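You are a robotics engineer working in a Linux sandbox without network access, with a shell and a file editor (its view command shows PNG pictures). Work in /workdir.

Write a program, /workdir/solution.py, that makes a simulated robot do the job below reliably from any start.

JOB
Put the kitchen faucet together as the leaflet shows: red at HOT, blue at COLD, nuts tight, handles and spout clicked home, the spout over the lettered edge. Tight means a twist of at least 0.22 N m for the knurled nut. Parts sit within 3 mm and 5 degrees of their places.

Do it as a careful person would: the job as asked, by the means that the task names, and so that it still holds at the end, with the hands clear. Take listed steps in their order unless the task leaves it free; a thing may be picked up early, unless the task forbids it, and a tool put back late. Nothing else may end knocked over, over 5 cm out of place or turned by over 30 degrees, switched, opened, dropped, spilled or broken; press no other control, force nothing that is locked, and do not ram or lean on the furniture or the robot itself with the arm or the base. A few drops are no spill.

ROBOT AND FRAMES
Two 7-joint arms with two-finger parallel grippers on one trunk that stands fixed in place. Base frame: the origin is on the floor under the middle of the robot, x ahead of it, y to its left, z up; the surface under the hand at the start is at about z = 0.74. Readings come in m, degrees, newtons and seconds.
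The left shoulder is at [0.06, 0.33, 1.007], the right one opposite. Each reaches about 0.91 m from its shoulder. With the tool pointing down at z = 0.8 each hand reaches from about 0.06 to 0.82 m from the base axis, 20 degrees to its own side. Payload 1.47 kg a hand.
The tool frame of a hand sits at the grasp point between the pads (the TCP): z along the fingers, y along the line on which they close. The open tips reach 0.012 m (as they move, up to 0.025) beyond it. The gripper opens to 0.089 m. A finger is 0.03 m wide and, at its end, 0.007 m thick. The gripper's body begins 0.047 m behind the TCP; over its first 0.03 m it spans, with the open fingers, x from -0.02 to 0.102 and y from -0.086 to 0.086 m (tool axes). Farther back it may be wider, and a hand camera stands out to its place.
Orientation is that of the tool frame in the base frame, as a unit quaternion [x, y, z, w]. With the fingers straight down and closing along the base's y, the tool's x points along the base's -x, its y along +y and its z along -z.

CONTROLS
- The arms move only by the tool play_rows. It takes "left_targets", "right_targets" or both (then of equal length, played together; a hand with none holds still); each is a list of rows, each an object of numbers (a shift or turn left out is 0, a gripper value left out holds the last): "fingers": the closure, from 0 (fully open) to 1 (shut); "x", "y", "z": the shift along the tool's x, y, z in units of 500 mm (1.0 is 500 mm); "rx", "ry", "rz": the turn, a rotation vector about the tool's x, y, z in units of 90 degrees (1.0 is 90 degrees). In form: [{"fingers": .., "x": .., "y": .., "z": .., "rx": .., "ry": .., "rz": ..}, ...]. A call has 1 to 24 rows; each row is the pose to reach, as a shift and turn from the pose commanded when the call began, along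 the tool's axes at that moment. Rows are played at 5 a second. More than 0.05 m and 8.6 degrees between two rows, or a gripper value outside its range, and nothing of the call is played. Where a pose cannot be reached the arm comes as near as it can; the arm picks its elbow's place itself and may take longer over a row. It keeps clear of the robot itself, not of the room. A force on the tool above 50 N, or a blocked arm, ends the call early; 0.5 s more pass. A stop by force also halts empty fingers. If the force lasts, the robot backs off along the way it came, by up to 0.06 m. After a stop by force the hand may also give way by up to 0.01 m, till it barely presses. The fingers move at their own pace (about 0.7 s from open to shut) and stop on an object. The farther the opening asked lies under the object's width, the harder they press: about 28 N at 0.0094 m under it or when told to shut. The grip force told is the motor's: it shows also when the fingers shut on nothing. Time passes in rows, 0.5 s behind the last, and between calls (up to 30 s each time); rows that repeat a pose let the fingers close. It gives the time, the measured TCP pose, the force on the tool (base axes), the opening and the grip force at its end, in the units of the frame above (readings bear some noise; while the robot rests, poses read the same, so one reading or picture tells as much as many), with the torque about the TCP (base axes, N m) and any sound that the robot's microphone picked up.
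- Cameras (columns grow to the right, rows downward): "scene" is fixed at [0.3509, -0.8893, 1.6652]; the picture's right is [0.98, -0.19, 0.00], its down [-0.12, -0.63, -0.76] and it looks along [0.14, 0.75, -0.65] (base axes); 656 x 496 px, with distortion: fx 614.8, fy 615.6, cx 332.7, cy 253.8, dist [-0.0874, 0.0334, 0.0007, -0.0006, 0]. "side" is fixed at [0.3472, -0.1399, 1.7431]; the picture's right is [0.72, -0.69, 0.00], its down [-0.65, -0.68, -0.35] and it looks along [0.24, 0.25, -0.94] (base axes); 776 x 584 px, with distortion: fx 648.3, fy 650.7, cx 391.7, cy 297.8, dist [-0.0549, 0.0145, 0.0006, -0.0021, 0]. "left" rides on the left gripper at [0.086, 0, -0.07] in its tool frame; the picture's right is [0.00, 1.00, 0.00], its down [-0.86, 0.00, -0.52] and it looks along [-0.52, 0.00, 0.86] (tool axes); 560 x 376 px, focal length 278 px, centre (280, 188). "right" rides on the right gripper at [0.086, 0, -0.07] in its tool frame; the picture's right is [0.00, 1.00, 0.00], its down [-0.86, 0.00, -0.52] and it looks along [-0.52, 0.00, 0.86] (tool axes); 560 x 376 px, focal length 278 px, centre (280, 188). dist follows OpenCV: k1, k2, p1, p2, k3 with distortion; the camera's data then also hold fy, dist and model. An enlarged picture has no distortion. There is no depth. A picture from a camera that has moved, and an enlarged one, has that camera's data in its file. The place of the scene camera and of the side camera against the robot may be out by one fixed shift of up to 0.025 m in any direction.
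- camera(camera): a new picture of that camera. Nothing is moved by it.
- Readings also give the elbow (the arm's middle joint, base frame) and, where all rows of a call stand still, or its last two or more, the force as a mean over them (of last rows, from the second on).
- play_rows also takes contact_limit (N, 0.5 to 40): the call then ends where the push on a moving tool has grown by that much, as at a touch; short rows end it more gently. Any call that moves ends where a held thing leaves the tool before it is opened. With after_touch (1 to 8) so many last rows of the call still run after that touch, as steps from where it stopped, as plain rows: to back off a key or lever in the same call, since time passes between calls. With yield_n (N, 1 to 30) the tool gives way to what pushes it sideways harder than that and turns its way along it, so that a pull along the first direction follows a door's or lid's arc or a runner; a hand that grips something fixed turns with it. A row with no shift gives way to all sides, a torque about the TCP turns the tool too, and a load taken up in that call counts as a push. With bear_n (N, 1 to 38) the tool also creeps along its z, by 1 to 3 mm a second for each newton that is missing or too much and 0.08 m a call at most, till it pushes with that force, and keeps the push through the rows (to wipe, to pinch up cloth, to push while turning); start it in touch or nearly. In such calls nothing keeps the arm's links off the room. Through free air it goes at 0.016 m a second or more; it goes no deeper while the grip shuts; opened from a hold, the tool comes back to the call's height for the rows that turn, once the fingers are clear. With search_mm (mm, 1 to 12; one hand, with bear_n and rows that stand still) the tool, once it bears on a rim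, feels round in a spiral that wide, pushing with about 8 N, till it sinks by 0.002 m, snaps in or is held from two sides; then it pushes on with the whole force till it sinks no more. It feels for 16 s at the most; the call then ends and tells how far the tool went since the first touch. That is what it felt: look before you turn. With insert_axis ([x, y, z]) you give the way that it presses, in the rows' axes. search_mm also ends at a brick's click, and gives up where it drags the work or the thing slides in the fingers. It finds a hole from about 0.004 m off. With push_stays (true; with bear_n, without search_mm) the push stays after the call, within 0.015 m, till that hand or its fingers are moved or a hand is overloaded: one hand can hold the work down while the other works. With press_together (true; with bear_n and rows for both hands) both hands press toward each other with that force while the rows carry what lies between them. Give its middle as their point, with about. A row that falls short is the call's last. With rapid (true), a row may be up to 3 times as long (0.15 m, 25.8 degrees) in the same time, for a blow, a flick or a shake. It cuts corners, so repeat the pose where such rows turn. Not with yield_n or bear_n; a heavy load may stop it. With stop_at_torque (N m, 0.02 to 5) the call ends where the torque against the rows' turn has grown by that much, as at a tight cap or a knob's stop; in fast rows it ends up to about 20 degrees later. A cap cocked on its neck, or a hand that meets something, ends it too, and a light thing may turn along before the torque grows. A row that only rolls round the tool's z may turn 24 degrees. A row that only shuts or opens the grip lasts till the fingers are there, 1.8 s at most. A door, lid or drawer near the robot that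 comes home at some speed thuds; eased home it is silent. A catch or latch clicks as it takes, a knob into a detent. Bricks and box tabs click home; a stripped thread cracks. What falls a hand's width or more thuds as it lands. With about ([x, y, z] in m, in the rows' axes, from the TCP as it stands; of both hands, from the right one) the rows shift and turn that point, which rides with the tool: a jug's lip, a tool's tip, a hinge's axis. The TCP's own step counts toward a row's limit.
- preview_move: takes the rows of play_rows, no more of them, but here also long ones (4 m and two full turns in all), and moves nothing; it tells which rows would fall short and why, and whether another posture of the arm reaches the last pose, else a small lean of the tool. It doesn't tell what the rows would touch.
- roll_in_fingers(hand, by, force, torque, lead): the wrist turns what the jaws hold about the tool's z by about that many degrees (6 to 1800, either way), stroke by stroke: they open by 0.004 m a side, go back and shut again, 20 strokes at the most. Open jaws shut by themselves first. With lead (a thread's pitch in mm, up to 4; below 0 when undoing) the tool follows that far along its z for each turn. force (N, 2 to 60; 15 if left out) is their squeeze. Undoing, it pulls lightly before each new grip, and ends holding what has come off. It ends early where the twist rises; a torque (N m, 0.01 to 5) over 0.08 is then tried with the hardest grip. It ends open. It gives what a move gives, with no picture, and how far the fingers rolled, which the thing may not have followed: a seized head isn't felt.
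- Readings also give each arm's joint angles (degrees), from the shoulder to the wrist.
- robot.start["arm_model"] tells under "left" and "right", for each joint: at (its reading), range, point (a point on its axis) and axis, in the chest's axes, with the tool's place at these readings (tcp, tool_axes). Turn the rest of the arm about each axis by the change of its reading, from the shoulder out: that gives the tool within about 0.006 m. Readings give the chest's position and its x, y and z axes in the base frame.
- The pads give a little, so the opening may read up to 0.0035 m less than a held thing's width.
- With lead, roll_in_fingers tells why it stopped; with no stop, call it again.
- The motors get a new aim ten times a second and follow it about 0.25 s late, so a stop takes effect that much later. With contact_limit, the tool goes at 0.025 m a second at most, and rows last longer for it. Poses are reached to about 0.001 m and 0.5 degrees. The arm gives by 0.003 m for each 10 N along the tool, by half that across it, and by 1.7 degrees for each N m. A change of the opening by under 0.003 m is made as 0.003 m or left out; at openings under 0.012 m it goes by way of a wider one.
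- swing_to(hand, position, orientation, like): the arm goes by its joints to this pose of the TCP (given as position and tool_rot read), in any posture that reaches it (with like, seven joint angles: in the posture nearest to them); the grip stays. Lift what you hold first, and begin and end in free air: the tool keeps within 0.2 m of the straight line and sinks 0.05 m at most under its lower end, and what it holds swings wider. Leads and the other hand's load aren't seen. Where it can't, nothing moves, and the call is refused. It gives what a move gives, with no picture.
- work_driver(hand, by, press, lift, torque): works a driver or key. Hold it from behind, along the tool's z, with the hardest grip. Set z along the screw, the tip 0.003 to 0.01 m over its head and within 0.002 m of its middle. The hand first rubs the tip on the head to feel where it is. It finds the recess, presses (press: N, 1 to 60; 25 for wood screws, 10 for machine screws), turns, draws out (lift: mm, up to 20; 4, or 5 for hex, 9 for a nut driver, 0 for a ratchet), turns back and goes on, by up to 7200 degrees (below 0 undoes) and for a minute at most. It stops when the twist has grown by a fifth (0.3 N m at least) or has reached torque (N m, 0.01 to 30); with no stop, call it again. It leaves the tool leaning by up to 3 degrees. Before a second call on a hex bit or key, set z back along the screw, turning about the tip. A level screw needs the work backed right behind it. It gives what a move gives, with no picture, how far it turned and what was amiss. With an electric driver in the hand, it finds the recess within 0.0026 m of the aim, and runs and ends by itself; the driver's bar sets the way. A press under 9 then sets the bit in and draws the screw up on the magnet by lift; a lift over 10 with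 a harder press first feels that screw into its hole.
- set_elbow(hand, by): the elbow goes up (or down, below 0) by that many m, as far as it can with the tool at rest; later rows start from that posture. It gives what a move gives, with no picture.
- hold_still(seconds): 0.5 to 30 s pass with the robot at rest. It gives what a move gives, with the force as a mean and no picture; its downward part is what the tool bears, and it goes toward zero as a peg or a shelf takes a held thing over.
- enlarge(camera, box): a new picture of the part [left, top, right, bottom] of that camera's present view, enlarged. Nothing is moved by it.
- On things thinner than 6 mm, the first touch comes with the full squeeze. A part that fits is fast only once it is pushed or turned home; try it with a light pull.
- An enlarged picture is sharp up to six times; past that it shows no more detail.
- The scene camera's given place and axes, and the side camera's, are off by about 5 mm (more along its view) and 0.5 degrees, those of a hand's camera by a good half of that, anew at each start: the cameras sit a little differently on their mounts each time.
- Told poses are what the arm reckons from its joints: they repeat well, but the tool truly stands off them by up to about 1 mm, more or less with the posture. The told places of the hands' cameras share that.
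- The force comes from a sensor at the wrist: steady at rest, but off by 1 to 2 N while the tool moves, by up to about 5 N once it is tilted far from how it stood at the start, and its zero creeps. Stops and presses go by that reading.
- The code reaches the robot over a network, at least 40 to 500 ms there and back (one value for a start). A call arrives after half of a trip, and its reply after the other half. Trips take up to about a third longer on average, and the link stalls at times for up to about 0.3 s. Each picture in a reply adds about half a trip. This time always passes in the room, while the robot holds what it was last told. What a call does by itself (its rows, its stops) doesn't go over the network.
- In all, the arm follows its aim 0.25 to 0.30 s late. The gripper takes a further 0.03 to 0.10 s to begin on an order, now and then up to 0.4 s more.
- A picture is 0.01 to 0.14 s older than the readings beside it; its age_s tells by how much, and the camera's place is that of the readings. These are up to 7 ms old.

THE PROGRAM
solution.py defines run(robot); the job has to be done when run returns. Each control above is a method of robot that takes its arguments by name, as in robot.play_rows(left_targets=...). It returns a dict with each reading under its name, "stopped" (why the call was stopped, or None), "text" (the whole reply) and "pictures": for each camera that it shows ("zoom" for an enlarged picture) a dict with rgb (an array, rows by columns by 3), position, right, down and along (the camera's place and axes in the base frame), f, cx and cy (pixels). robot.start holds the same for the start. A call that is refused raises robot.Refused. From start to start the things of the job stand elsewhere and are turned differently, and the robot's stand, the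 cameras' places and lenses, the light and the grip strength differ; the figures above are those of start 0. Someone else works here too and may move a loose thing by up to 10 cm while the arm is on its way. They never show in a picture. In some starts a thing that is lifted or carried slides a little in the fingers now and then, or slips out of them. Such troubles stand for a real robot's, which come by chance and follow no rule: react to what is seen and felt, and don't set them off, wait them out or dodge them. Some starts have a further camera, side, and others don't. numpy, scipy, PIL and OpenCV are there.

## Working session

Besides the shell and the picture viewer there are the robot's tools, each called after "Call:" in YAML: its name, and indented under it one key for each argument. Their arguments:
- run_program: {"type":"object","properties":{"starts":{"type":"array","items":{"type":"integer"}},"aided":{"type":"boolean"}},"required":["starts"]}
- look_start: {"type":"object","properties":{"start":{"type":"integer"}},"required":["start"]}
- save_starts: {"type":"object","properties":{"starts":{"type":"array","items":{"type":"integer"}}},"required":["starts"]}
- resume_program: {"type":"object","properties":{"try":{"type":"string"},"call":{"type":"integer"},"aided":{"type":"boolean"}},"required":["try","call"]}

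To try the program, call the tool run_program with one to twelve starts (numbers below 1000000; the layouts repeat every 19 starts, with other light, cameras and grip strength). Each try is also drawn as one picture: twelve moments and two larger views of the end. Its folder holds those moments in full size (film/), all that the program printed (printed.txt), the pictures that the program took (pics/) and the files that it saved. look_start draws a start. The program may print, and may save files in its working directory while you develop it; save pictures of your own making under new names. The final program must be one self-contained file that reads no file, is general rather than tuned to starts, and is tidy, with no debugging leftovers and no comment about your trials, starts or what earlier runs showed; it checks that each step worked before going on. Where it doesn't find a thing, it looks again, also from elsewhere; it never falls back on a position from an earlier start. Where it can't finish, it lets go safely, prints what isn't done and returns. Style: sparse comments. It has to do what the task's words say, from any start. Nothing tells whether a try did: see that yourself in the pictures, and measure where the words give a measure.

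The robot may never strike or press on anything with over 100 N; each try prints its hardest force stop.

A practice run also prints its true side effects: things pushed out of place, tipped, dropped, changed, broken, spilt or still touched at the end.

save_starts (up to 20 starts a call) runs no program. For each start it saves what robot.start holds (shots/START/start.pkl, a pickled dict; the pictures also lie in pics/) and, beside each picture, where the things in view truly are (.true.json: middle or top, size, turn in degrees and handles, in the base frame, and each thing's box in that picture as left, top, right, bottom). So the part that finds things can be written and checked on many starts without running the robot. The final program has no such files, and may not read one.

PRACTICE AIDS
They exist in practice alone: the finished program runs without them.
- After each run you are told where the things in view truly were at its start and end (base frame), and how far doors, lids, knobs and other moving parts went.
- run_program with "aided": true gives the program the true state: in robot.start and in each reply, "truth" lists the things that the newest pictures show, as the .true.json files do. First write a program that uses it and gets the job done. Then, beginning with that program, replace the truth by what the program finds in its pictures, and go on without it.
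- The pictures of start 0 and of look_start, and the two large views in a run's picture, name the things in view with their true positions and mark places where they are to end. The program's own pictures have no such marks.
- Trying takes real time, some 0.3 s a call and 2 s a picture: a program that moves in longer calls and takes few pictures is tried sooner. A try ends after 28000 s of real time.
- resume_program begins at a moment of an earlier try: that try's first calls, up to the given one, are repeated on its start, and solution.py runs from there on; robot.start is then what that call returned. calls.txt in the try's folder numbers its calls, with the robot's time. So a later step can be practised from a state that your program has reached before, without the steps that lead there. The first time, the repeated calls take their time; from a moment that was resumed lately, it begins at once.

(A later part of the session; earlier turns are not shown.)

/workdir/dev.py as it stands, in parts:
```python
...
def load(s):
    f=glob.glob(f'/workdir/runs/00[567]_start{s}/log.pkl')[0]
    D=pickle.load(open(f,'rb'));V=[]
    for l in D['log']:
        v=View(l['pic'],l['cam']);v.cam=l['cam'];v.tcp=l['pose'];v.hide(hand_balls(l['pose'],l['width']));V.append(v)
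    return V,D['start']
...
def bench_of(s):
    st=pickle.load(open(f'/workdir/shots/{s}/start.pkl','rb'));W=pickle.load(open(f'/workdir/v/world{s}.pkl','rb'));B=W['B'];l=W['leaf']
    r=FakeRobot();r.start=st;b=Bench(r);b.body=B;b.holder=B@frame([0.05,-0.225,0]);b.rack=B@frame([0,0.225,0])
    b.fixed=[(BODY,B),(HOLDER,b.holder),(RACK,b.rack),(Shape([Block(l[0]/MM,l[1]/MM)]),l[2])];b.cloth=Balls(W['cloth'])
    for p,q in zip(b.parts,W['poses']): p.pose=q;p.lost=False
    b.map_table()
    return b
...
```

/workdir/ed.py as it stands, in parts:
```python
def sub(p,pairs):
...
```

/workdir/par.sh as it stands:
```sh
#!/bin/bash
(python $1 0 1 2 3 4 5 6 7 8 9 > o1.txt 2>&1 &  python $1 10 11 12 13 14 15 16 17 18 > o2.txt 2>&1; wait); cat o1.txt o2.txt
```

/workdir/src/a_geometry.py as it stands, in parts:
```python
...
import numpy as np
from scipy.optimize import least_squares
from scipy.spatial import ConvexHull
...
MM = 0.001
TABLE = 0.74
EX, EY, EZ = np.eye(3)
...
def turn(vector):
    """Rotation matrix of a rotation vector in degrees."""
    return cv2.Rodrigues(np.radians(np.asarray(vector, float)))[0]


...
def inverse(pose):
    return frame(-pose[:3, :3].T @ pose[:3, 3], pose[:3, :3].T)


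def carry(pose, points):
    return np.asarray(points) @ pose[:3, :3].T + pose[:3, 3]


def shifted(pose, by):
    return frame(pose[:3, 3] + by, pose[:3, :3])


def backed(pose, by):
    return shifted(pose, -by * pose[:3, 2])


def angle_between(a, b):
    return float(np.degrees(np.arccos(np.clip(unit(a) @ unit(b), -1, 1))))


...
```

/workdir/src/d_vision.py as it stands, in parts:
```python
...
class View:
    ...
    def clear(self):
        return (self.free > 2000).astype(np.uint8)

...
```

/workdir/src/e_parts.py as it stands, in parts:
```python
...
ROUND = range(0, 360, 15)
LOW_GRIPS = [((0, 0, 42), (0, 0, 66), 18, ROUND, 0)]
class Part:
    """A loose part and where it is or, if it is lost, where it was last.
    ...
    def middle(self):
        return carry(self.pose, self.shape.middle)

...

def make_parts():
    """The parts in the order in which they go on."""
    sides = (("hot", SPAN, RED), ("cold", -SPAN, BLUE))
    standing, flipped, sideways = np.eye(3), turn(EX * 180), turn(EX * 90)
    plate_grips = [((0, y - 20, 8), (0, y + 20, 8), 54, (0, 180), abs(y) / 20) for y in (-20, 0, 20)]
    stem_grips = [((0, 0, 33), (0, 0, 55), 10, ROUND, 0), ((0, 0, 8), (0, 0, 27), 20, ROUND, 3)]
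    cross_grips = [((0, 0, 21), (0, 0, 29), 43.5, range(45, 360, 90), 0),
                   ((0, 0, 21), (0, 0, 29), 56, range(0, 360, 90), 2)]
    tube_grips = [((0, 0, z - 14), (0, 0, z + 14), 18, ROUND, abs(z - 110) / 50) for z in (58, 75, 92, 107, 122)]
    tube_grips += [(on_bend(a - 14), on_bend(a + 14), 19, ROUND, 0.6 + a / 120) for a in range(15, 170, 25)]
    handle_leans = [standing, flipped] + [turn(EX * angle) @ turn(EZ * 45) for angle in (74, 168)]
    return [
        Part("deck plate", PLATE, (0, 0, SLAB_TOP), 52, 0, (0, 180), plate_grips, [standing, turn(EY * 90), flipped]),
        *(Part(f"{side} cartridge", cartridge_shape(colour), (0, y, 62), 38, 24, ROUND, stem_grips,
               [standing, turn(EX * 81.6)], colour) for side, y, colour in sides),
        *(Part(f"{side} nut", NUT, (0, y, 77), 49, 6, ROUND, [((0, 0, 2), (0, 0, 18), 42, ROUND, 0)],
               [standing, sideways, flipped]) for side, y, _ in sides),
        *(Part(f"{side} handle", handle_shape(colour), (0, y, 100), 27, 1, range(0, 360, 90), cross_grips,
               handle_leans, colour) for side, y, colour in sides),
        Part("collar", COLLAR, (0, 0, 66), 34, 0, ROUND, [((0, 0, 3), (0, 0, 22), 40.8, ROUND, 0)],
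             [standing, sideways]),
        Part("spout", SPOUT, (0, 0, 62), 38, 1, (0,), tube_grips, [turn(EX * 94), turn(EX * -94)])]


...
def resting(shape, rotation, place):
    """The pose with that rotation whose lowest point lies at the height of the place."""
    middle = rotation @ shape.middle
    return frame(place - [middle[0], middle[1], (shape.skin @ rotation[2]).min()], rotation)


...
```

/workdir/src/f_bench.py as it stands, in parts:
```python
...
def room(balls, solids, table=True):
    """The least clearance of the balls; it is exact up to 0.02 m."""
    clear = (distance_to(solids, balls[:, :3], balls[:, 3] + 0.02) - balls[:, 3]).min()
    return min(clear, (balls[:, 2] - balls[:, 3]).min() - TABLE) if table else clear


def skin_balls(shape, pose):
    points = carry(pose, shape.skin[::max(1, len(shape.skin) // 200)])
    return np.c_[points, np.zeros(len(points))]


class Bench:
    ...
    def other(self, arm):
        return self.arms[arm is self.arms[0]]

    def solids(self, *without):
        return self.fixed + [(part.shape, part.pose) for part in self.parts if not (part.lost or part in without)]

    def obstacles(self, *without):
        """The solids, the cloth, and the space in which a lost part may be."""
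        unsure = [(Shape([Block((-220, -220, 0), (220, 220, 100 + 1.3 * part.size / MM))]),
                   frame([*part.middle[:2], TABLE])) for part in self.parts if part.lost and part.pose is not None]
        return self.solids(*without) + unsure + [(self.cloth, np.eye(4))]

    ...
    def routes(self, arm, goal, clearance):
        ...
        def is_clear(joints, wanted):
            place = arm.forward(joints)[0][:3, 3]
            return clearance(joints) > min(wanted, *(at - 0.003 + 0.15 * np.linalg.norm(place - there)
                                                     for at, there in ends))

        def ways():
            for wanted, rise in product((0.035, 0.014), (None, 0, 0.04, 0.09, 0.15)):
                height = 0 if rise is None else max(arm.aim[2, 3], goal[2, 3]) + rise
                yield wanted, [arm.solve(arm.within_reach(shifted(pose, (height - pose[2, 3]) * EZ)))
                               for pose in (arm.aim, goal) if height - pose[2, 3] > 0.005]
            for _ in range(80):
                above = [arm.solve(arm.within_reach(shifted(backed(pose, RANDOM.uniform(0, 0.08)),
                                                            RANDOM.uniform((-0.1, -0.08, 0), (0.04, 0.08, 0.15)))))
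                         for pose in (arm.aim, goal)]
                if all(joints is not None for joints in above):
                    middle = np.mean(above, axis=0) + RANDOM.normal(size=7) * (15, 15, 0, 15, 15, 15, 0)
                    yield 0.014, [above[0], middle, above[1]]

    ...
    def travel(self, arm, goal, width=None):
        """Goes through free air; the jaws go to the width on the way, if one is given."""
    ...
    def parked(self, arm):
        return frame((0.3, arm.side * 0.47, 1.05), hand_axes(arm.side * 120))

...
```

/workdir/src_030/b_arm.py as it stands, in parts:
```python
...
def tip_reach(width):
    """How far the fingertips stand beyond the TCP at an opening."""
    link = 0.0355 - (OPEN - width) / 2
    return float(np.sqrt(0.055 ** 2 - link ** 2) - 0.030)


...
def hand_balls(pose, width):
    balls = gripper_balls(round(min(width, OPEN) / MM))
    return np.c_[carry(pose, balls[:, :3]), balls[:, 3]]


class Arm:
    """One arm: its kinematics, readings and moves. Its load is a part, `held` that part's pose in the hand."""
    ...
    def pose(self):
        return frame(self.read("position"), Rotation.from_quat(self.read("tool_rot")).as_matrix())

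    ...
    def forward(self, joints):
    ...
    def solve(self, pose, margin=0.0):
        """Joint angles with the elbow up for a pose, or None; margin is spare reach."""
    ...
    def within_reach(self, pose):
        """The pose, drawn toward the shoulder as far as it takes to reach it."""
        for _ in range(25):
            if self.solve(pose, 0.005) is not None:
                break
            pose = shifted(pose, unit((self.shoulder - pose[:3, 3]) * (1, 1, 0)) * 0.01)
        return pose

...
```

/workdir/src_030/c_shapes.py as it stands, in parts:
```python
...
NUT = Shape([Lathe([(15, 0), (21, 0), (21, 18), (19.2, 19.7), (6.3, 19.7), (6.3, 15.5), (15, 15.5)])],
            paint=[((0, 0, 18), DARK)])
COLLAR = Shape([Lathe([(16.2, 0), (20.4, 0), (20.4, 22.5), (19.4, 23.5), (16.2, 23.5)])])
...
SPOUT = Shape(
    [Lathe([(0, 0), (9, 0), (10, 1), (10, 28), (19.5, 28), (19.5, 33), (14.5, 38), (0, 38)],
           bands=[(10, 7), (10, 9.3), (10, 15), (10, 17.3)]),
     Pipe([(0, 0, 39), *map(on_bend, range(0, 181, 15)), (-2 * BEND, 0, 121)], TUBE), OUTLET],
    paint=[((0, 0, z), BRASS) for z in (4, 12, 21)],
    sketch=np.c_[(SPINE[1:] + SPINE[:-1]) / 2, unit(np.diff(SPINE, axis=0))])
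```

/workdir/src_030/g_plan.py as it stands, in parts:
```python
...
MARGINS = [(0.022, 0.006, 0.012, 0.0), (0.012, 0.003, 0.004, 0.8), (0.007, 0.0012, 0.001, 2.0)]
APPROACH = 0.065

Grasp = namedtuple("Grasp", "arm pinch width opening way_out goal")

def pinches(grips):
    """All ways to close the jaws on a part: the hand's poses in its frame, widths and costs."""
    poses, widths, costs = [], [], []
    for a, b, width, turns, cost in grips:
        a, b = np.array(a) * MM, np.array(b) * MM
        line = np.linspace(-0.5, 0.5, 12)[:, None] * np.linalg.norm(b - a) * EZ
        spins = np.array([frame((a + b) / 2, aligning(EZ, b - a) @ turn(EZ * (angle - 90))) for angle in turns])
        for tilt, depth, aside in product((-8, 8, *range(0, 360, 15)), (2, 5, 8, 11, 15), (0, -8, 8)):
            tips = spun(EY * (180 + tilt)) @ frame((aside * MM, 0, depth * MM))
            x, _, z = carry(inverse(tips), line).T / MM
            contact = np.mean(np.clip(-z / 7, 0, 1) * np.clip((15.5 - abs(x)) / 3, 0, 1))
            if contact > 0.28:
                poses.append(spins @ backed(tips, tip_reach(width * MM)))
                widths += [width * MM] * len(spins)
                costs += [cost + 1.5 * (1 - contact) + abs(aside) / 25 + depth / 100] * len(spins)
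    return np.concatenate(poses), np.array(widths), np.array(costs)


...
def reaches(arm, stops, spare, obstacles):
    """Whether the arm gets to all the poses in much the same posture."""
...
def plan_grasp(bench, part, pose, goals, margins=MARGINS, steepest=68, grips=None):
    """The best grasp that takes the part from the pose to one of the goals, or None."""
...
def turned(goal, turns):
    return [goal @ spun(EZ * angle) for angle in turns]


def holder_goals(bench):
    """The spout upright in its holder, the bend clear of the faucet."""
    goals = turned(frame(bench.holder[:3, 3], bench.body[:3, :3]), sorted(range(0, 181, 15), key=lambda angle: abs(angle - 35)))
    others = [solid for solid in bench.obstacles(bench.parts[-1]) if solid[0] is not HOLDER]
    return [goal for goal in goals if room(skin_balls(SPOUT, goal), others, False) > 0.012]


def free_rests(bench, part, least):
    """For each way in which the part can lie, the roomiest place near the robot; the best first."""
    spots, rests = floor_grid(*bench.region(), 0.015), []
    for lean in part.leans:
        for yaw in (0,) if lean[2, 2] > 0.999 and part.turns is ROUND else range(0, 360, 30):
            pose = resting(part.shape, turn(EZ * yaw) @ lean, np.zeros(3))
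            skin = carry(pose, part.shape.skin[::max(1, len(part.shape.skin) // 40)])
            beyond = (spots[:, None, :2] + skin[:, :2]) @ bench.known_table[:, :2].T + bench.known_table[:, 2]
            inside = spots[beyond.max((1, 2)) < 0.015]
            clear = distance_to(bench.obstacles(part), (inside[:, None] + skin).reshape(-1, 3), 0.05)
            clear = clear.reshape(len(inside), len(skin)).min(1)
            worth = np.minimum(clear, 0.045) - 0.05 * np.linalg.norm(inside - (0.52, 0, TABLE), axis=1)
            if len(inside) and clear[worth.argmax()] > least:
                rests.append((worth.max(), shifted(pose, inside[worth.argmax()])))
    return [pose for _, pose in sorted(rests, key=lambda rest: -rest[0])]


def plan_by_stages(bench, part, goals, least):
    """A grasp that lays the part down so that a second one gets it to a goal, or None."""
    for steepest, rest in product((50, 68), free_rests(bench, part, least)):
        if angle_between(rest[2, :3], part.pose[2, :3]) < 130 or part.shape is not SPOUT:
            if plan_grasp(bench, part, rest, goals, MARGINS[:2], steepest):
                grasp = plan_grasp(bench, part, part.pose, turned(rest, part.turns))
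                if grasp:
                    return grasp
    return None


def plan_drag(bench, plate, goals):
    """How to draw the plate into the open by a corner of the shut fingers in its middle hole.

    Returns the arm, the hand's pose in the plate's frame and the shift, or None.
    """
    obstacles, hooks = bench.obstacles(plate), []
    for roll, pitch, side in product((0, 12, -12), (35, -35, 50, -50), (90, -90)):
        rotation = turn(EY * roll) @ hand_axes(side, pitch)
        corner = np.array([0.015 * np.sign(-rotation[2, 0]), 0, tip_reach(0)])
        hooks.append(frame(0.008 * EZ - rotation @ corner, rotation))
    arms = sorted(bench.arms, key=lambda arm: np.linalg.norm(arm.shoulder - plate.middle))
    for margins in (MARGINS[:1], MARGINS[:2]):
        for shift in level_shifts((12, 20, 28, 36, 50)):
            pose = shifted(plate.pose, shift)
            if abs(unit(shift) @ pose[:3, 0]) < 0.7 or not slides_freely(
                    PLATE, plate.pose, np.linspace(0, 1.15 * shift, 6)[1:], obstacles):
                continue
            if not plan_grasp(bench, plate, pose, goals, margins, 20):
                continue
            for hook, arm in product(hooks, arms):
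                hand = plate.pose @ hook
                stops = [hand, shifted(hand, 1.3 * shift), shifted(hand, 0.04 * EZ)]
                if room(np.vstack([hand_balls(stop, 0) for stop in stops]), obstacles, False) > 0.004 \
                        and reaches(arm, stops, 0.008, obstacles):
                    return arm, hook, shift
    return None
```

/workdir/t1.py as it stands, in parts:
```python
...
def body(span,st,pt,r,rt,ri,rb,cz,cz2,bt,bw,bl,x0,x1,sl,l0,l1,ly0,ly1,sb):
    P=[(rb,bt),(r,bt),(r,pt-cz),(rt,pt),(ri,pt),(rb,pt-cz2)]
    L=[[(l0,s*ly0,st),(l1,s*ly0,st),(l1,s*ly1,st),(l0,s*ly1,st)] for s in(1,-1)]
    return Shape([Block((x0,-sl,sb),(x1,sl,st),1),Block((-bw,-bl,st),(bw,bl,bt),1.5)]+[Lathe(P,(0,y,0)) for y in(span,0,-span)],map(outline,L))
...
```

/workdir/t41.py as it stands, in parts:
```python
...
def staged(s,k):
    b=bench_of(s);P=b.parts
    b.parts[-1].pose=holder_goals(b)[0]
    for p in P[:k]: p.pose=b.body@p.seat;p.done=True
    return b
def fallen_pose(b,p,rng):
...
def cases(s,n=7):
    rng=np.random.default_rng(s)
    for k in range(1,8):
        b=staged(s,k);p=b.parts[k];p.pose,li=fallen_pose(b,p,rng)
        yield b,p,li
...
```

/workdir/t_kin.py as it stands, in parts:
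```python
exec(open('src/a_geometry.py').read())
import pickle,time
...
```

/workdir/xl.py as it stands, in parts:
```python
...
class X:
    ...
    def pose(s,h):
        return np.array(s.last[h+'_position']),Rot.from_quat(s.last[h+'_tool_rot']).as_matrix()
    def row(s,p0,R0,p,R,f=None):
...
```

```bash
cd /workdir && cp -r src src_032 && cat ed.py && python - <<'E'
from ed import sub
sub('src/e_parts.py',[
('''    tube_grips = [((0, 0, z - 14)''','''    tube_grips = [((0, 0, z - 14)'''),
('''    stem_grips = [((0, 0, 33), (0, 0, 55), 10, ROUND, 0), ((0, 0, 8), (0, 0, 27), 20, ROUND, 3)]
    cross_grips = [((0, 0, 21), (0, 0, 29), 43.5, range(45, 360, 90), 0),
                   ((0, 0, 21), (0, 0, 29), 56, range(0, 360, 90), 2)]
''','''    stem_grips = [((0, 0, 33), (0, 0, 55), 10, ROUND, 0), ((0, 0, 8), (0, 0, 27), 20, ROUND, 3), by_the_ends(56)]
    nut_grips = [((0, 0, 2), (0, 0, 18), 42, ROUND, 0), by_the_ends(19.7)]
    collar_grips = [((0, 0, 3), (0, 0, 22), 40.8, ROUND, 0), by_the_ends(23.5)]
    cross_grips = [((0, 0, 21), (0, 0, 29), 43.5, range(45, 360, 90), 0),
                   ((0, 0, 21), (0, 0, 29), 56, range(0, 360, 90), 2),
                   ((0, 0, 1), (0, 0, 11), 30, ROUND, 4), by_the_ends(34)]
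'''),
('''        *(Part(f"{side} nut", NUT, (0, y, 77), 49, 6, ROUND, [((0, 0, 2), (0, 0, 18), 42, ROUND, 0)],
               [standing, sideways, flipped]) for side, y, _ in sides),''','''        *(Part(f"{side} nut", NUT, (0, y, 77), 49, 6, ROUND, nut_grips, [standing, sideways, flipped])
          for side, y, _ in sides),'''),
('''        Part("collar", COLLAR, (0, 0, 66), 34, 0, ROUND, [((0, 0, 3), (0, 0, 22), 40.8, ROUND, 0)],
             [standing, sideways]),''','''        Part("collar", COLLAR, (0, 0, 66), 34, 0, ROUND, collar_grips, [standing, sideways]),'''),
('''def make_parts():''','''def by_the_ends(length):
    return (0, -3, length / 2), (0, 3, length / 2), length, (90, 270), 3


def make_parts():'''),
])
E
cat > t42.py <<'E'
from t41 import *
s,name=int(sys.argv[1]),sys.argv[2]
for b,p,li in cases(s):
    if p.name!=name: continue
    if len(sys.argv)>3: p.pose=resting(p.shape,turn(EZ*40)@p.leans[int(sys.argv[3])],np.array([*p.middle[:2],TABLE]))
    goals=turned(b.body@p.seat,p.turns)
    print(p.middle,li)
    for rest in free_rests(b,p,0.008):
        t0=time.time();g1=plan_grasp(b,p,rest,goals,MARGINS[:2],68);t1=time.time()
        g2=plan_grasp(b,p,p.pose,turned(rest,p.turns));t2=time.time()
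        print(rest[:3,3],rest[:3,2],bool(g1),bool(g2),'%.1f %.1f'%(t1-t0,t2-t1),flush=True)
E
(timeout 280 python t42.py 0 "hot nut" 2 > o1.txt 2>&1 & timeout 280 python t42.py 0 "hot handle" 1 > o2.txt 2>&1; wait); cat o1.txt o2.txt
```

```text
def sub(p,pairs):
    s=open(p).read()
    for a,b in pairs:
        if isinstance(a,tuple):
            i=s.index(a[0]);j=s.index(a[1],i) if a[1] else len(s);s=s[:i]+b+s[j:]
        else:
            assert s.count(a)==1,(p,a,s.count(a));s=s.replace(a,b)
    open(p,'w').write(s)
[0.4985 0.2014 0.7499] 1
[ 0.515  -0.0052  0.74  ] [0. 0. 1.] True False 0.3 0.1
[0.515  0.0046 0.761 ] [ 0. -1.  0.] True False 0.1 2.8
[0.5101 0.0033 0.761 ] [ 0.5   -0.866  0.   ] True False 0.2 3.4
[ 0.5065 -0.0003  0.761 ] [ 0.866 -0.5    0.   ] True False 0.2 3.4
[ 0.5052 -0.0052  0.761 ] [ 1. -0.  0.] True False 0.2 3.3
[ 0.5065 -0.0101  0.761 ] [0.866 0.5   0.   ] True False 0.2 3.4
[ 0.5101 -0.0137  0.761 ] [0.5   0.866 0.   ] True False 0.2 3.3
[ 0.515  -0.0151  0.761 ] [0. 1. 0.] True False 0.1 3.2
[ 0.5199 -0.0137  0.761 ] [-0.5    0.866  0.   ] True False 0.1 3.1
[ 0.5235 -0.0101  0.761 ] [-0.866  0.5    0.   ] True False 0.1 2.6
[ 0.5249 -0.0052  0.761 ] [-1.  0.  0.] True False 0.1 2.8
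[ 0.5235 -0.0003  0.761 ] [-0.866 -0.5    0.   ] True False 0.1 2.7
[0.5199 0.0033 0.761 ] [-0.5   -0.866  0.   ] True False 0.1 3.1
[ 0.515  -0.0052  0.7597] [ 0. -0. -1.] False True 0.1 0.1
[ 0.515  -0.0052  0.7597] [ 0. -0. -1.] False True 0.1 0.1
[ 0.515  -0.0052  0.7597] [ 0. -0. -1.] False True 0.1 0.1
[ 0.515  -0.0052  0.7597] [ 0. -0. -1.] False True 0.1 0.1
[ 0.515  -0.0052  0.7597] [ 0.  0. -1.] False True 0.1 0.1
[ 0.515  -0.0052  0.7597] [ 0.  0. -1.] False True 0.1 0.1
[ 0.515  -0.0052  0.7597] [ 0.  0. -1.] False True 0.1 0.1
[ 0.515  -0.0052  0.7597] [-0.  0. -1.] False True 0.1 0.1
[ 0.515  -0.0052  0.7597] [-0.  0. -1.] False True 0.1 0.1
[ 0.515  -0.0052  0.7597] [-0.  0. -1.] False True 0.1 0.1
[ 0.515  -0.0052  0.7597] [-0. -0. -1.] False True 0.1 0.1
[ 0.515  -0.0052  0.7597] [-0. -0. -1.] False True 0.1 0.1
[ 0.511  -0.0691  0.757 ] 2
[ 0.515  -0.0052  0.74  ] [0. 0. 1.] True False 0.2 0.1
[ 0.515  -0.0052  0.74  ] [0. 0. 1.] True False 0.2 0.1
[ 0.515  -0.0052  0.74  ] [0. 0. 1.] True False 0.2 0.1
[ 0.515  -0.0052  0.74  ] [0. 0. 1.] True False 0.2 0.1
[ 0.515  -0.0052  0.74  ] [0. 0. 1.] True False 0.2 0.1
[ 0.515  -0.0052  0.774 ] [ 0. -0. -1.] False True 0.1 0.3
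[ 0.515  -0.0052  0.774 ] [ 0. -0. -1.] False True 0.1 0.3
[ 0.515  -0.0052  0.774 ] [ 0. -0. -1.] False True 0.1 0.3
[ 0.515  -0.0052  0.774 ] [ 0.  0. -1.] False True 0.1 0.3
[ 0.515  -0.0052  0.774 ] [ 0.  0. -1.] False True 0.1 0.3
[ 0.515  -0.0052  0.774 ] [-0.  0. -1.] False True 0.1 0.3
[ 0.515  -0.0052  0.774 ] [-0.  0. -1.] False True 0.1 0.3
[ 0.515  -0.0052  0.774 ] [-0. -0. -1.] False True 0.1 0.2
[ 0.515  -0.0052  0.774 ] [-0. -0. -1.] False True 0.1 0.3
[0.515  0.0111 0.7548] [ 0.     -0.9613  0.2756] True True 0.1 16.7
[0.5068 0.0089 0.7548] [ 0.4806 -0.8325  0.2756] True True 0.1 9.7
[0.5008 0.003  0.7548] [ 0.8325 -0.4806  0.2756] True False 0.2 21.3
[ 0.4987 -0.0052  0.7548] [ 0.9613 -0.      0.2756] True True 0.2 10.0
[ 0.5008 -0.0134  0.7548] [0.8325 0.4806 0.2756] True True 0.1 9.4
[ 0.5068 -0.0194  0.7548] [0.4806 0.8325 0.2756] True True 0.1 9.9
[ 0.515  -0.0216  0.7548] [0.     0.9613 0.2756] True True 0.1 15.9
[ 0.5232 -0.0194  0.7548] [-0.4806  0.8325  0.2756] True False 0.1 16.6
[ 0.5292 -0.0134  0.7548] [-0.8325  0.4806  0.2756] True False 0.1 16.4
[ 0.5313 -0.0052  0.7548] [-0.9613  0.      0.2756] True False 0.1 15.4
[0.5292 0.003  0.7548] [-0.8325 -0.4806  0.2756] True False 0.1 16.4
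[0.5232 0.0089 0.7548] [-0.4806 -0.8325  0.2756] True False 0.1 17.0
[ 0.515  -0.0017  0.775 ] [ 0.     -0.2079 -0.9781] False True 0.1 0.3
[ 0.5115 -0.0052  0.775 ] [ 0.2079 -0.     -0.9781] False True 0.1 0.3
[ 0.515  -0.0088  0.775 ] [ 0.      0.2079 -0.9781] False True 0.1 0.2
[ 0.5168 -0.0083  0.775 ] [-0.104   0.1801 -0.9781] False True 0.1 0.3
[ 0.5181 -0.007   0.775 ] [-0.1801  0.104  -0.9781] False True 0.1 0.2
[ 0.5185 -0.0052  0.775 ] [-0.2079  0.     -0.9781] False True 0.1 0.3
[ 0.5181 -0.0034  0.775 ] [-0.1801 -0.104  -0.9781] False True 0.1 0.3
[ 0.5168 -0.0022  0.775 ] [-0.104  -0.1801 -0.9781] False True 0.1 0.3
[ 0.5132 -0.0083  0.775 ] [ 0.104   0.1801 -0.9781] False True 0.1 0.3
[ 0.515  -0.0052  0.74  ] [0. 0. 1.] True False 0.2 0.1
[ 0.5    -0.0052  0.74  ] [0. 0. 1.] True False 0.2 0.1
[ 0.5    -0.0052  0.74  ] [0. 0. 1.] True False 0.2 0.1
[ 0.5    -0.0052  0.74  ] [0. 0. 1.] True False 0.2 0.1
[ 0.5    -0.0052  0.74  ] [0. 0. 1.] True False 0.2 0.1
[ 0.5    -0.0052  0.74  ] [0. 0. 1.] True False 0.2 0.1
[ 0.5    -0.0052  0.74  ] [0. 0. 1.] True False 0.2 0.1
[ 0.5    -0.0052  0.774 ] [ 0. -0. -1.] False True 0.1 0.3
[ 0.5    -0.0052  0.774 ] [ 0.  0. -1.] False True 0.1 0.2
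[ 0.5    -0.0052  0.774 ] [-0.  0. -1.] False True 0.1 0.3
[ 0.4982 -0.0022  0.775 ] [ 0.104  -0.1801 -0.9781] False True 0.1 0.3
[ 0.4969 -0.0034  0.775 ] [ 0.1801 -0.104  -0.9781] False True 0.1 0.3
[ 0.4969 -0.007   0.775 ] [ 0.1801  0.104  -0.9781] False True 0.1 0.3
```

```bash
cd /workdir && cat > t43.py <<'E'
from t41 import *
b=staged(0,3);p=b.parts[3];p.pose=resting(p.shape,turn(EZ*40)@p.leans[2],np.array([0.4985,0.2014,TABLE]))
rest=free_rests(b,p,0.008)[1];goals=turned(rest,p.turns);pose=p.pose
poses,widths,costs=pinches(p.grips)
tilts = np.degrees(np.arccos(np.clip(-poses[:, :3, 2] @ np.array([pose, *goals])[:, 2, :3].T, -1, 1)))
gt,tilts=tilts[:,1:],np.array([tilts[:, 0], tilts[:, 1:].min(1)])
hands = pose @ poses
tips = hands[:, 2, 3] + hands[:, 2, 2] * [tip_reach(width) for width in widths] - TABLE
tips -= 0.0155 * abs(hands[:, 2, 0]) + (widths / 2 + 0.01) * abs(hands[:, 2, 1])
u=np.flatnonzero((tilts.max(0)<68)&(tips>2.4*MM))
import collections
print(collections.Counter([(round(tilts[0,k]),round(tilts[1,k]),round(tips[k]/MM,1),round(costs[k],2)) for k in u]))
obst=b.obstacles(p)
for k in u[:24:3]:
    closed=hand_balls(hands[k],widths[k]+0.004)
    g=gt[k].argmin();h=goals[g]@poses[k]
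    print(room(closed,[(p.shape,pose)],False)/MM,room(closed,[])/MM,room(closed,obst,False)/MM,[reaches(a,(hands[k],backed(hands[k],APPROACH)),0.001,obst) for a in b.arms],[reaches(a,(h,shifted(h,p.lift*EZ),backed(h,0.04)),0.001,obst) for a in b.arms],room(hand_balls(h,widths[k]+0.007),obst)/MM)
E
python t43.py
```

```text
Counter({(45, 45, np.float64(3.0), np.float64(1.27)): 48, (30, 60, np.float64(4.2), np.float64(1.24)): 48})
2.00865661816771 -0.41157980899242386 24.350955235017764 [np.True_, False] [np.True_, False] 3.82271117331201
2.0086566181677865 -0.41157980899242386 12.356367163354282 [np.True_, False] [np.True_, False] 3.82271117331201
2.0086566181677417 -0.41157980899242386 -9.398543446738147 [np.True_, False] [np.True_, False] 3.82271117331201
2.0086566181677274 -0.41157980899242386 -23.86850105340222 [np.True_, False] [np.True_, False] 3.82271117331201
2.0086566181677137 -0.41157980899242386 -21.8226683176038 [np.True_, np.True_] [np.True_, False] 3.82271117331201
2.008656618167769 -0.41157980899242386 22.60935940777681 [np.True_, np.True_] [np.True_, False] 3.82271117331201
2.0086566181677417 -0.41157980899242386 -9.655777226196616 [np.True_, np.True_] [np.True_, False] 3.82271117331201
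2.0086566181677483 -0.41157980899242386 23.508784806063655 [np.True_, np.True_] [np.True_, False] 3.822711173311899
```

```bash
cd /workdir && sed -i 's/u\[:24:3\]/u[::6]/' t43.py && cat >> t43.py <<'E'
    opened=[hand_balls(backed(hands[k],by),widths[k]+0.012) for by in (0,0.02,0.04,APPROACH)]
    print('    ',tilts[:,k],room(np.vstack(opened),[(p.shape,pose)],False)/MM,room(np.vstack(opened),obst,False)/MM)
E
python t43.py | sed 's/np.True_/T/g;s/\(\.[0-9]\)[0-9]*/\1/g'
```

```text
Counter({(45, 45, np.float64(3.0), np.float64(1.2)): 48, (30, 60, np.float64(4.2), np.float64(1.2)): 48})
2.0 -0.4 24.3 [T, False] [T, False] 3.8
     [45. 45.] 6.0 21.3
2.0 -0.4 -9.3 [T, False] [T, False] 3.8
     [45. 45.] 6.0 -9.3
2.0 -0.4 -21.8 [T, T] [T, False] 3.8
     [45. 45.] 6.0 -30.9
2.0 -0.4 -9.6 [T, T] [T, False] 3.8
     [45. 45.] 6.0 -9.6
2.0 4.8 28.9 [T, False] [T, False] -2.6
     [30. 60.] 6.0 28.9
2.0 4.8 21.2 [T, False] [T, False] -2.6
     [30. 60.] 6.0 21.2
2.0 4.8 -13.3 [T, T] [T, False] -2.6
     [30. 60.] 6.0 -13.3
2.0 4.8 14.0 [T, T] [T, False] -2.6
     [30. 60.] 6.0 14.0
2.0 4.8 22.8 [T, T] [T, False] -37.4
     [30. 60.] 6.0 20.4
2.0 4.8 26.6 [T, T] [T, False] -37.4
     [30. 60.] 6.0 23.5
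2.0 4.8 32.7 [T, False] [T, False] -37.4
     [30. 60.] 6.0 31.0
2.0 4.8 24.6 [T, False] [T, False] -37.4
     [30. 60.] 6.0 21.3
2.0 3.5 3.2 [T, T] [T, False] -0.4
     [45. 45.] 6.0 3.2
2.0 3.5 28.9 [T, T] [T, False] -0.4
     [45. 45.] 6.0 26.1
2.0 3.5 24.3 [T, False] [T, False] -0.4
     [45. 45.] 6.0 21.3
2.0 3.5 9.8 [T, False] [T, False] -0.4
     [45. 45.] 6.0 9.1
```

```bash
cd /workdir && python - <<'E'
from ed import sub
sub('src/g_plan.py',[
('''        for tilt, depth, aside in product((-8, 8, *range(0, 360, 15)), (2, 5, 8, 11, 15), (0, -8, 8)):''',
'''        for tilt, depth, aside in product(TILTS, (2, 5, 8, 11, 15), (0, -8, 8)):'''),
('''APPROACH = 0.065
''','''APPROACH = 0.065
TILTS = (-8, 8, *range(0, 360, 15), *range(38, 360, 90), *range(52, 360, 90))
'''),
(('def plan_by_stages','def plan_drag'),'''def plan_by_stages(bench, part, goals, least):
    """A grasp that lays the part down so that a second one gets it to a goal, or at least into the open."""
    rests = [rest for rest in free_rests(bench, part, least)
             if angle_between(rest[2, :3], part.pose[2, :3]) < 130 or part.shape is not SPOUT]
    hemmed_in = part.shape is not SPOUT and room(skin_balls(part.shape, part.pose), bench.solids(part), False) < 0.02
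    for steepest in (50, 68, None) if hemmed_in else (50, 68):
        for rest in list(rests):
            if not steepest or plan_grasp(bench, part, rest, goals, MARGINS[:2], steepest):
                grasp = plan_grasp(bench, part, part.pose, turned(rest, part.turns))
                if grasp:
                    return grasp
                rests = [other for other in rests if other is not rest]
    return None


'''),
('''        for yaw in (0,) if lean[2, 2] > 0.999 and part.turns is ROUND else range(0, 360, 30):''',
'''        for yaw in (0,) if abs(lean[2, 2]) > 0.999 and part.turns is ROUND else range(0, 360, 30):'''),
])
sub('src/f_bench.py',[
('''        def ways():
            for wanted, rise''','''        def low_way(wanted):
            hands = [arm.forward(joints)[0] for joints in np.linspace(start, end, 13)]
            loads = [carry(hand @ arm.held, arm.load.shape.middle) for hand in hands]
            line = np.linspace(loads[0], loads[-1], len(hands))
            line[1:-1, 2] = line[:, 2].min()
            hands = [shifted(hand, to - at) for hand, at, to in zip(hands, loads, line)]
            heights = line[:, 2].copy()
            for k in range(1, len(hands) - 1):
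                for heights[k] in line[k, 2] + np.arange(0, 0.2, 0.01):
                    joints = arm.solve(shifted(hands[k], (heights[k] - line[k, 2]) * EZ))
                    if joints is None or is_clear(joints, wanted):
                        break
            heights = maximum_filter1d(heights, 3)
            heights = np.minimum(np.maximum.accumulate(heights), np.maximum.accumulate(heights[::-1])[::-1])
            return [arm.solve(shifted(hand, rise * EZ)) for hand, rise in zip(hands, heights - line[:, 2])]

        def ways():
            for wanted in (0.022, 0.035) if arm.load else ():
                yield 0.014, low_way(wanted)
            for wanted, rise'''),
])
sub('src/a_geometry.py',[('from scipy.optimize','from scipy.ndimage import maximum_filter1d\nfrom scipy.optimize')])
E
cat t18.py | head -50; (timeout 560 python t41.py 0 1 2 3 > o1.txt 2>&1 & timeout 560 python t41.py 4 5 6 7 > o2.txt 2>&1; wait); cat o1.txt o2.txt
```

```text
from dev import *
def d(p,g):
    txt=' %s%.0f/%.0f+%.0f'%(g.arm.name[0],angle_between((p.pose@g.pinch)[:3,2],-EZ),angle_between((g.goal@g.pinch)[:3,2],-EZ),(g.opening-g.width)/MM)
    if g.way_out.any(): txt+='w%.0f'%(np.linalg.norm(g.way_out)/MM)
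    if p.shape in(SPOUT,): txt+=str(np.round(carry(g.pinch,EZ*0.015)/MM).astype(int).tolist()).replace(' ','')
    p.pose=g.goal
    return txt
for s in map(int,sys.argv[1:]):
    b=bench_of(s);txt=f'{s}:';t0=time.time()
    for p in [b.parts[-1]]+b.parts:
        first=txt.endswith(':')
        goals=holder_goals(b) if first else turned(b.body@p.seat,p.turns)
        g=plan_grasp(b,p,p.pose,goals,MARGINS[:2],grips=LOW_GRIPS if p.shape is SPOUT and not first else None)
        if g is None and p.shape is PLATE:
            r=plan_drag(b,p,goals)
            if r: txt+=' drag%.0f@%.0f'%(np.linalg.norm(r[2])/MM,heading(r[2]));p.pose=shifted(p.pose,r[2]);g=plan_grasp(b,p,p.pose,goals)
        g=g or plan_grasp(b,p,p.pose,goals)
        if g is None:
            g=plan_by_stages(b,p,goals,0.02)
            if g: txt+=' via'+d(p,g)+str(p.middle.round(2));g=plan_grasp(b,p,p.pose,goals)
        if g is None: txt+=' NONE';p.pose=goals[0];continue
        txt+=d(p,g)
        if first: txt+='y%.0f'%heading(g.goal[:,0])
    print(txt.replace('0/0+22','.'),'%.0fs'%(time.time()-t0),flush=True)
0 hot cartridge lean 1 staged [ 15. 158.  64.] clear 0 14s
0 cold cartridge lean 1 NONE [66. 88. 14.] clear -0 24s
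0 hot nut lean 1 direct [-151.  172.   21.] clear 49 0s
0 cold nut lean 0 direct [ 10. -56.  76.] clear 0 1s
0 hot handle lean 2 direct [-138.  -99.   19.] clear 50 0s
0 cold handle lean 2 staged [ -36. -188.   19.] clear 6 20s
0 collar lean 1 staged [-87.  80.  20.] clear 0 63s
1 hot cartridge lean 1 staged [62. 95. 14.] clear 0 5s
1 cold cartridge lean 1 NONE [ 37. 185.  14.] clear 0 20s
1 hot nut lean 1 staged [-79. 141.  21.] clear 0 6s
1 cold nut lean 2 staged [-59.  69.  60.] clear 0 19s
1 hot handle lean 3 staged [-104.  -79.   18.] clear 12 31s
1 cold handle lean 0 NONE [ -32. -190.   17.] clear 5 320s
1 collar lean 1 direct [-204.  -28.   20.] clear 119 5s
2 hot cartridge lean 1 direct [ 85. 185.  14.] clear 2 0s
2 cold cartridge lean 1 direct [ 45. 214.  26.] clear 0 0s
2 hot nut lean 0 direct [-201.  133.   10.] clear 27 0s
2 cold nut lean 1 direct [-204.  253.   21.] clear 124 0s
2 hot handle lean 1 staged [-107.   -1.   17.] clear 19 23s
2 cold handle lean 2 direct [-140. -143.   19.] clear 53 0s
2 collar lean 0 direct [-127.   84.   12.] clear 42 1s
3 hot cartridge lean 1 direct [-18.  69.  80.] clear 0 1s
3 cold cartridge lean 1 direct [-4. 70. 80.] clear -1 1s
3 hot nut lean 0 direct [-161.  192.   10.] clear 23 0s
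4 hot cartridge lean 1 direct [46. 63. 64.] clear 0 3s
4 cold cartridge lean 1 direct [-138.  152.   14.] clear 9 0s
4 hot nut lean 1 direct [-12.  51.  87.] clear 0 5s
4 cold nut lean 0 direct [-120.  203.   10.] clear 35 1s
4 hot handle lean 1 staged [-231. -154.   17.] clear 42 25s
4 cold handle lean 2 staged [ -73. -195.   19.] clear 16 10s
4 collar lean 0 direct [-53.  15.  62.] clear 0 1s
5 hot cartridge lean 1 staged [-11.  45.  80.] clear 0 15s
5 cold cartridge lean 1 direct [ -3. -51.  80.] clear 0 2s
5 hot nut lean 0 direct [-164.  177.   10.] clear 22 0s
5 cold nut lean 2 staged [-181.   14.   10.] clear 42 6s
5 hot handle lean 2 direct [-140.  -32.   19.] clear 54 0s
5 cold handle lean 0 direct [ -72. -206.   17.] clear 18 0s
5 collar lean 1 direct [-115.  240.   20.] clear 39 2s
6 hot cartridge lean 1 direct [ 52. 217.  26.] clear 0 1s
6 cold cartridge lean 1 staged [151. 199.  14.] clear 0 4s
6 hot nut lean 2 staged [-27. 206.  22.] clear 0 10s
6 cold nut lean 2 staged [-79.   6.  10.] clear 2 20s
6 hot handle lean 3 staged [-169.    4.   18.] clear 78 11s
6 cold handle lean 3 staged [ -81. -254.   18.] clear 50 27s
6 collar lean 0 direct [-56. 139.  62.] clear 0 1s
7 hot cartridge lean 1 direct [-27. 127.  80.] clear 0 1s
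7 cold cartridge lean 1 staged [80. 13. 14.] clear 14 5s
7 hot nut lean 1 direct [-57.  31.  71.] clear 0 5s
7 cold nut lean 0 direct [-88.  74.  10.] clear 5 0s
7 hot handle lean 1 staged [-60.  59.  67.] clear 0 17s
7 cold handle lean 0 direct [-122. -176.   17.] clear 32 0s
7 collar lean 0 direct [-87. -79.  12.] clear 2 0s
```

```bash
cd /workdir && cat > t44.py <<'E'
from t41 import *
for s in (3,):
    rng=np.random.default_rng(s)
    for k in range(1,5):
        b=staged(s,k);p=b.parts[k];t0=time.time();p.pose,li=fallen_pose(b,p,rng);print(p.name,li,(p.middle-b.body[:3,3])/MM,time.time()-t0,flush=True)
    print([ (q.name,((q.middle-b.body[:3,3])/MM).round()) for q in b.parts])
    t0=time.time();R=free_rests(b,p,0.008);print(len(R),time.time()-t0,flush=True)
    import cProfile,pstats
    pr=cProfile.Profile();pr.enable()
    g=plan_grasp(b,p,p.pose,turned(R[1],p.turns));print(bool(g),time.time()-t0)
    pr.disable();pstats.Stats(pr).sort_stats('cumtime').print_stats(14)
E
timeout 300 python t44.py 2>&1 | cut -c1-170 | head -40
```

```text
hot cartridge 1 [-18.042   69.0981  79.7245] 0.014833688735961914
cold cartridge 1 [-4.0206 70.2931 79.7245] 0.03440594673156738
hot nut 0 [-161.2193  191.6266    9.85  ] 0.021184921264648438
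cold nut 2 [-165.0066  119.4117    9.85  ] 0.011643648147583008
[('deck plate', array([ 0.,  0., 58.])), ('hot cartridge', array([  0., 102.,  90.])), ('cold cartridge', array([  -0., -102.,   90.])), ('hot nut', array([  0., 102.,  8
14 3.2565877437591553
True 5.027237892150879
         1109334 function calls (1109326 primitive calls) in 1.762 seconds

   Ordered by: cumulative time
   List reduced from 194 to 14 due to restriction <14>

   ncalls  tottime  percall  cumtime  percall filename:lineno(function)
        1    0.015    0.015    1.762    1.762 /workdir/src/g_plan.py:59(plan_grasp)
      154    0.002    0.000    1.235    0.008 /workdir/src/g_plan.py:49(reaches)
      402    0.111    0.000    1.139    0.003 /workdir/src/b_arm.py:90(solve)
     3375    0.186    0.000    0.560    0.000 /workdir/src/b_arm.py:72(forward)
      602    0.004    0.000    0.412    0.001 /workdir/src/f_bench.py:9(room)
      617    0.013    0.000    0.412    0.001 /workdir/src/d_vision.py:61(distance_to)
      101    0.003    0.000    0.336    0.003 /workdir/src/g_plan.py:79(pick_room)
       33    0.001    0.000    0.303    0.009 /workdir/src/g_plan.py:91(can_place)
     4388    0.063    0.000    0.208    0.000 /workdir/src/c_shapes.py:122(distance)
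    28112    0.208    0.000    0.208    0.000 {Rodrigues}
    25226    0.033    0.000    0.207    0.000 /workdir/src/a_geometry.py:39(turn)
      337    0.026    0.000    0.120    0.000 /workdir/src/c_shapes.py:100(distance)
    34060    0.044    0.000    0.118    0.000 /workdir/src/a_geometry.py:48(frame)
```

```bash
cd /workdir && cat > t45.py <<'E'
from dev import *
def put(b,arm,pose,w):
    j=arm.solve(pose)
    b.readings.update({arm.name+'_position':pose[:3,3],arm.name+'_tool_rot':Rotation.from_matrix(pose[:3,:3]).as_quat(),arm.name+'_width':w,arm.name+'_joint angles':j});arm.aim=pose
log=[]
def fol(self,poses,width=None,**o):
    log.extend(poses);put(B,self,poses[-1],self.width)
Arm.follow=fol;Arm.can_follow=lambda s,p:True;Arm.raise_elbow=lambda s:None
for s in map(int,sys.argv[1:]):
    B=b=bench_of(s);txt=f'{s}:';t0=time.time()
    for p in [b.parts[-1]]+b.parts:
        first=txt.endswith(':')
        goals=holder_goals(b) if first else turned(b.body@p.seat,p.turns)
        g=plan_grasp(b,p,p.pose,goals,grips=LOW_GRIPS if p.shape is SPOUT and not first else None)
        if g is None: txt+=' NONE';p.pose=goals[0];continue
        a=g.arm;put(b,b.other(a),b.parked(b.other(a)),0)
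        put(b,a,shifted(p.pose@g.pinch,g.way_out+0.04*EZ),g.width);a.load=p;a.held=inverse(g.pinch);log.clear();t1=time.time()
        try:
            b.travel(a,shifted(g.goal,p.lift*EZ)@g.pinch)
            z=np.array([carry(h@a.held,p.shape.skin)[:,2].min()-TABLE for h in log])/MM
            txt+=' %d:%.0f/%.0f'%(len(log),z.mean(),z.max())
        except Trouble as t: txt+=' T'
        a.load=None;p.pose=g.goal
    print(txt,'%.0fs'%(time.time()-t0),flush=True)
E
timeout 280 ./par.sh t45.py; sed -i 's/for wanted in (0.022, 0.035) if arm.load else ():/for wanted in (0.022, 0.035) if False else ():/' src/f_bench.py; timeout 200 python t45.py 0 1 2 3;  sed -i 's/for wanted in (0.022, 0.035) if False else ():/for wanted in (0.022, 0.035) if arm.load else ():/' src/f_bench.py
```

```text
0: 97:58/79 NONE 19:101/120 40:218/429 25:102/140 37:104/140 31:98/130 24:102/130 26:87/110 32:121/159 12s
1: NONE 21:103/120 25:100/120 36:109/140 25:106/140 35:118/140 34:108/127 54:115/237 24:91/120 31:121/160 20s
2: NONE NONE 26:92/120 34:115/150 25:102/140 38:104/140 122:93/130 146:101/130 24:90/120 32:121/159 20s
3: 80:43/49 NONE 20:86/110 24:123/152 26:103/140 33:99/140 31:103/130 22:107/130 24:91/120 92:124/164 19s
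4: 79:65/82 NONE 19:99/110 34:110/120 23:110/140 37:117/140 33:97/127 24:107/130 24:91/120 32:121/159 12s
5: 127:60/91 21:103/120 22:103/120 28:102/120 28:101/140 29:102/140 144:96/130 25:107/130 31:128/160 31:120/160 13s
6: 103:54/75 NONE 20:85/110 97:175/305 24:109/140 30:102/140 26:95/130 45:144/220 31:109/160 31:120/160 12s
7: 91:94/123 21:103/120 22:80/110 26:100/120 22:107/140 34:106/140 28:97/130 22:110/130 32:105/150 82:116/169 16s
8: 97:48/83 NONE 23:88/110 27:104/120 25:106/140 30:100/140 31:99/130 25:104/130 24:86/110 31:121/160 10s
9: 60:205/283 NONE 21:100/120 34:108/120 24:110/140 28:102/140 28:97/130 22:113/130 24:88/110 30:124/159 26s
10: 82:88/118 24:91/120 17:85/110 20:87/110 26:101/140 29:103/140 121:100/127 26:114/130 24:90/120 32:121/159 12s
11: 71:36/65 20:103/120 24:90/120 33:81/120 26:102/140 28:100/140 29:89/130 29:115/130 24:90/110 31:120/160 9s
12: 95:90/123 NONE 22:82/110 37:110/140 25:105/140 32:116/140 31:100/130 27:96/130 23:92/110 68:124/165 42s
13: 83:30/45 21:103/120 24:92/110 36:110/120 24:101/140 35:116/140 31:96/130 26:99/130 35:122/160 102:151/189 21s
14: 83:61/106 NONE 22:82/100 36:110/140 26:105/140 33:103/140 30:97/130 24:105/130 35:118/160 30:124/159 12s
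15: 93:86/124 NONE 20:84/110 26:90/120 26:106/140 31:98/140 32:97/130 24:102/130 25:89/110 45:129/162 12s
16: 102:49/65 20:102/120 24:89/110 34:108/120 28:102/140 28:95/140 29:97/130 26:97/130 30:123/160 31:121/160 17s
17: 70:41/57 NONE 23:81/110 23:101/120 25:100/140 34:117/140 144:99/127 160:113/130 25:91/120 38:125/162 10s
18: 53:50/74 NONE 26:87/120 37:104/130 24:102/140 36:112/140 134:103/130 27:99/130 25:90/120 31:120/160 12s
0: 50:141/205 NONE 16:116/147 40:218/429 20:142/185 26:157/201 27:118/127 22:120/138 26:103/116 23:143/190 8s
1: NONE 25:98/107 19:118/140 27:133/160 18:137/177 24:144/169 26:156/198 54:115/237 25:101/111 23:145/194 16s
2: NONE NONE 25:95/105 25:153/194 21:144/186 27:157/200 97:127/131 115:135/144 29:104/115 23:143/189 17s
3: 45:82/126 NONE 18:90/101 24:123/152 26:128/150 23:141/168 24:126/147 18:115/129 25:103/115 66:159/190 15s
```

```bash
cd /workdir && python - <<'E'
from ed import sub
sub('src/f_bench.py',[
(('        def low_way(wanted):','        def ways():'),'''        def low_way(wanted):
            """The load goes straight over the table, no higher than it takes to clear things."""
            hands = [arm.forward(joints)[0] for joints in np.linspace(start, end, 13)]
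            loads = np.array([carry(hand @ arm.held, arm.load.shape.middle) for hand in hands])
            line = np.linspace(loads[0], loads[-1], len(hands))

            def posture(k, height):
                return arm.solve(arm.within_reach(shifted(hands[k], (*line[k, :2], height) - loads[k])))

            def least_height(k):
                for height in line[:, 2].min() + np.arange(0, 0.2, 0.01):
                    joints = posture(k, height)
                    if joints is None or is_clear(joints, wanted):
                        break
                return height

            heights = maximum_filter1d([line[0, 2], *map(least_height, range(1, len(hands) - 1)), line[-1, 2]], 3)
            heights = np.minimum(np.maximum.accumulate(heights), np.maximum.accumulate(heights[::-1])[::-1])
            return [posture(k, height) for k, height in enumerate(heights) if 0 < k < 12 or height > line[k, 2]]

'''),
])
E
timeout 500 ./par.sh t45.py
```

```text
0: 96:58/79 NONE 19:101/120 40:218/429 25:103/140 37:104/140 31:98/130 24:102/130 26:87/110 32:121/159 11s
1: NONE 21:103/120 25:100/120 36:109/140 25:107/140 35:118/140 34:108/127 54:115/237 24:92/120 30:123/160 21s
2: NONE NONE 25:91/120 34:116/150 25:103/140 38:105/140 122:93/130 146:101/130 24:90/120 32:121/159 21s
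3: 80:43/49 NONE 20:86/110 32:107/120 26:104/140 33:99/140 31:103/130 22:108/130 24:91/120 92:124/164 19s
4: 78:65/82 NONE 18:99/110 34:110/120 23:111/140 37:117/140 33:97/127 24:107/130 24:91/120 32:121/159 13s
5: 127:60/91 21:103/120 22:103/120 28:102/120 28:102/140 29:102/140 144:96/130 24:107/130 30:129/160 31:120/160 14s
6: 103:54/75 NONE 20:85/110 97:175/305 24:109/140 30:103/140 26:96/130 45:144/220 31:110/160 31:120/160 13s
7: 91:94/123 21:103/120 22:80/110 26:100/120 22:107/140 33:106/140 28:98/130 22:110/130 32:106/150 81:116/169 18s
8: 96:48/84 NONE 23:88/110 27:104/120 25:107/140 30:100/140 31:100/130 24:104/130 24:87/110 31:121/160 11s
9: 60:205/283 NONE 20:100/120 34:108/120 24:111/140 28:102/140 28:97/130 22:113/130 24:88/110 30:124/159 27s
10: 82:88/118 24:91/120 17:85/110 20:87/110 26:101/140 28:103/140 121:100/127 26:114/130 24:91/120 32:121/159 13s
11: 71:36/64 20:103/120 23:90/120 33:81/120 26:102/140 28:100/140 29:89/130 29:115/130 24:90/110 31:120/160 10s
12: 95:90/123 NONE 22:82/110 36:110/140 25:105/140 32:116/140 30:100/130 27:97/130 22:92/110 68:124/165 43s
13: 82:30/44 21:103/120 23:92/110 36:110/120 24:102/140 35:116/140 31:97/130 26:100/130 35:122/160 120:103/170 21s
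14: 83:61/106 NONE 22:83/100 36:110/140 26:106/140 33:103/140 29:97/130 23:105/130 35:118/160 30:124/159 13s
15: 93:86/124 NONE 20:84/110 26:90/120 26:106/140 31:98/140 32:97/130 24:102/130 25:89/110 45:129/162 13s
16: 102:49/65 19:104/120 24:90/110 34:108/120 28:102/140 28:96/140 29:98/130 26:98/130 30:123/160 31:121/160 18s
17: 70:41/57 NONE 23:81/110 23:101/120 25:101/140 34:117/140 143:98/127 160:113/130 25:92/120 38:126/162 12s
18: 53:50/74 NONE 26:88/120 37:104/130 24:103/140 35:113/140 134:103/130 27:99/130 25:90/120 31:120/160 13s
```

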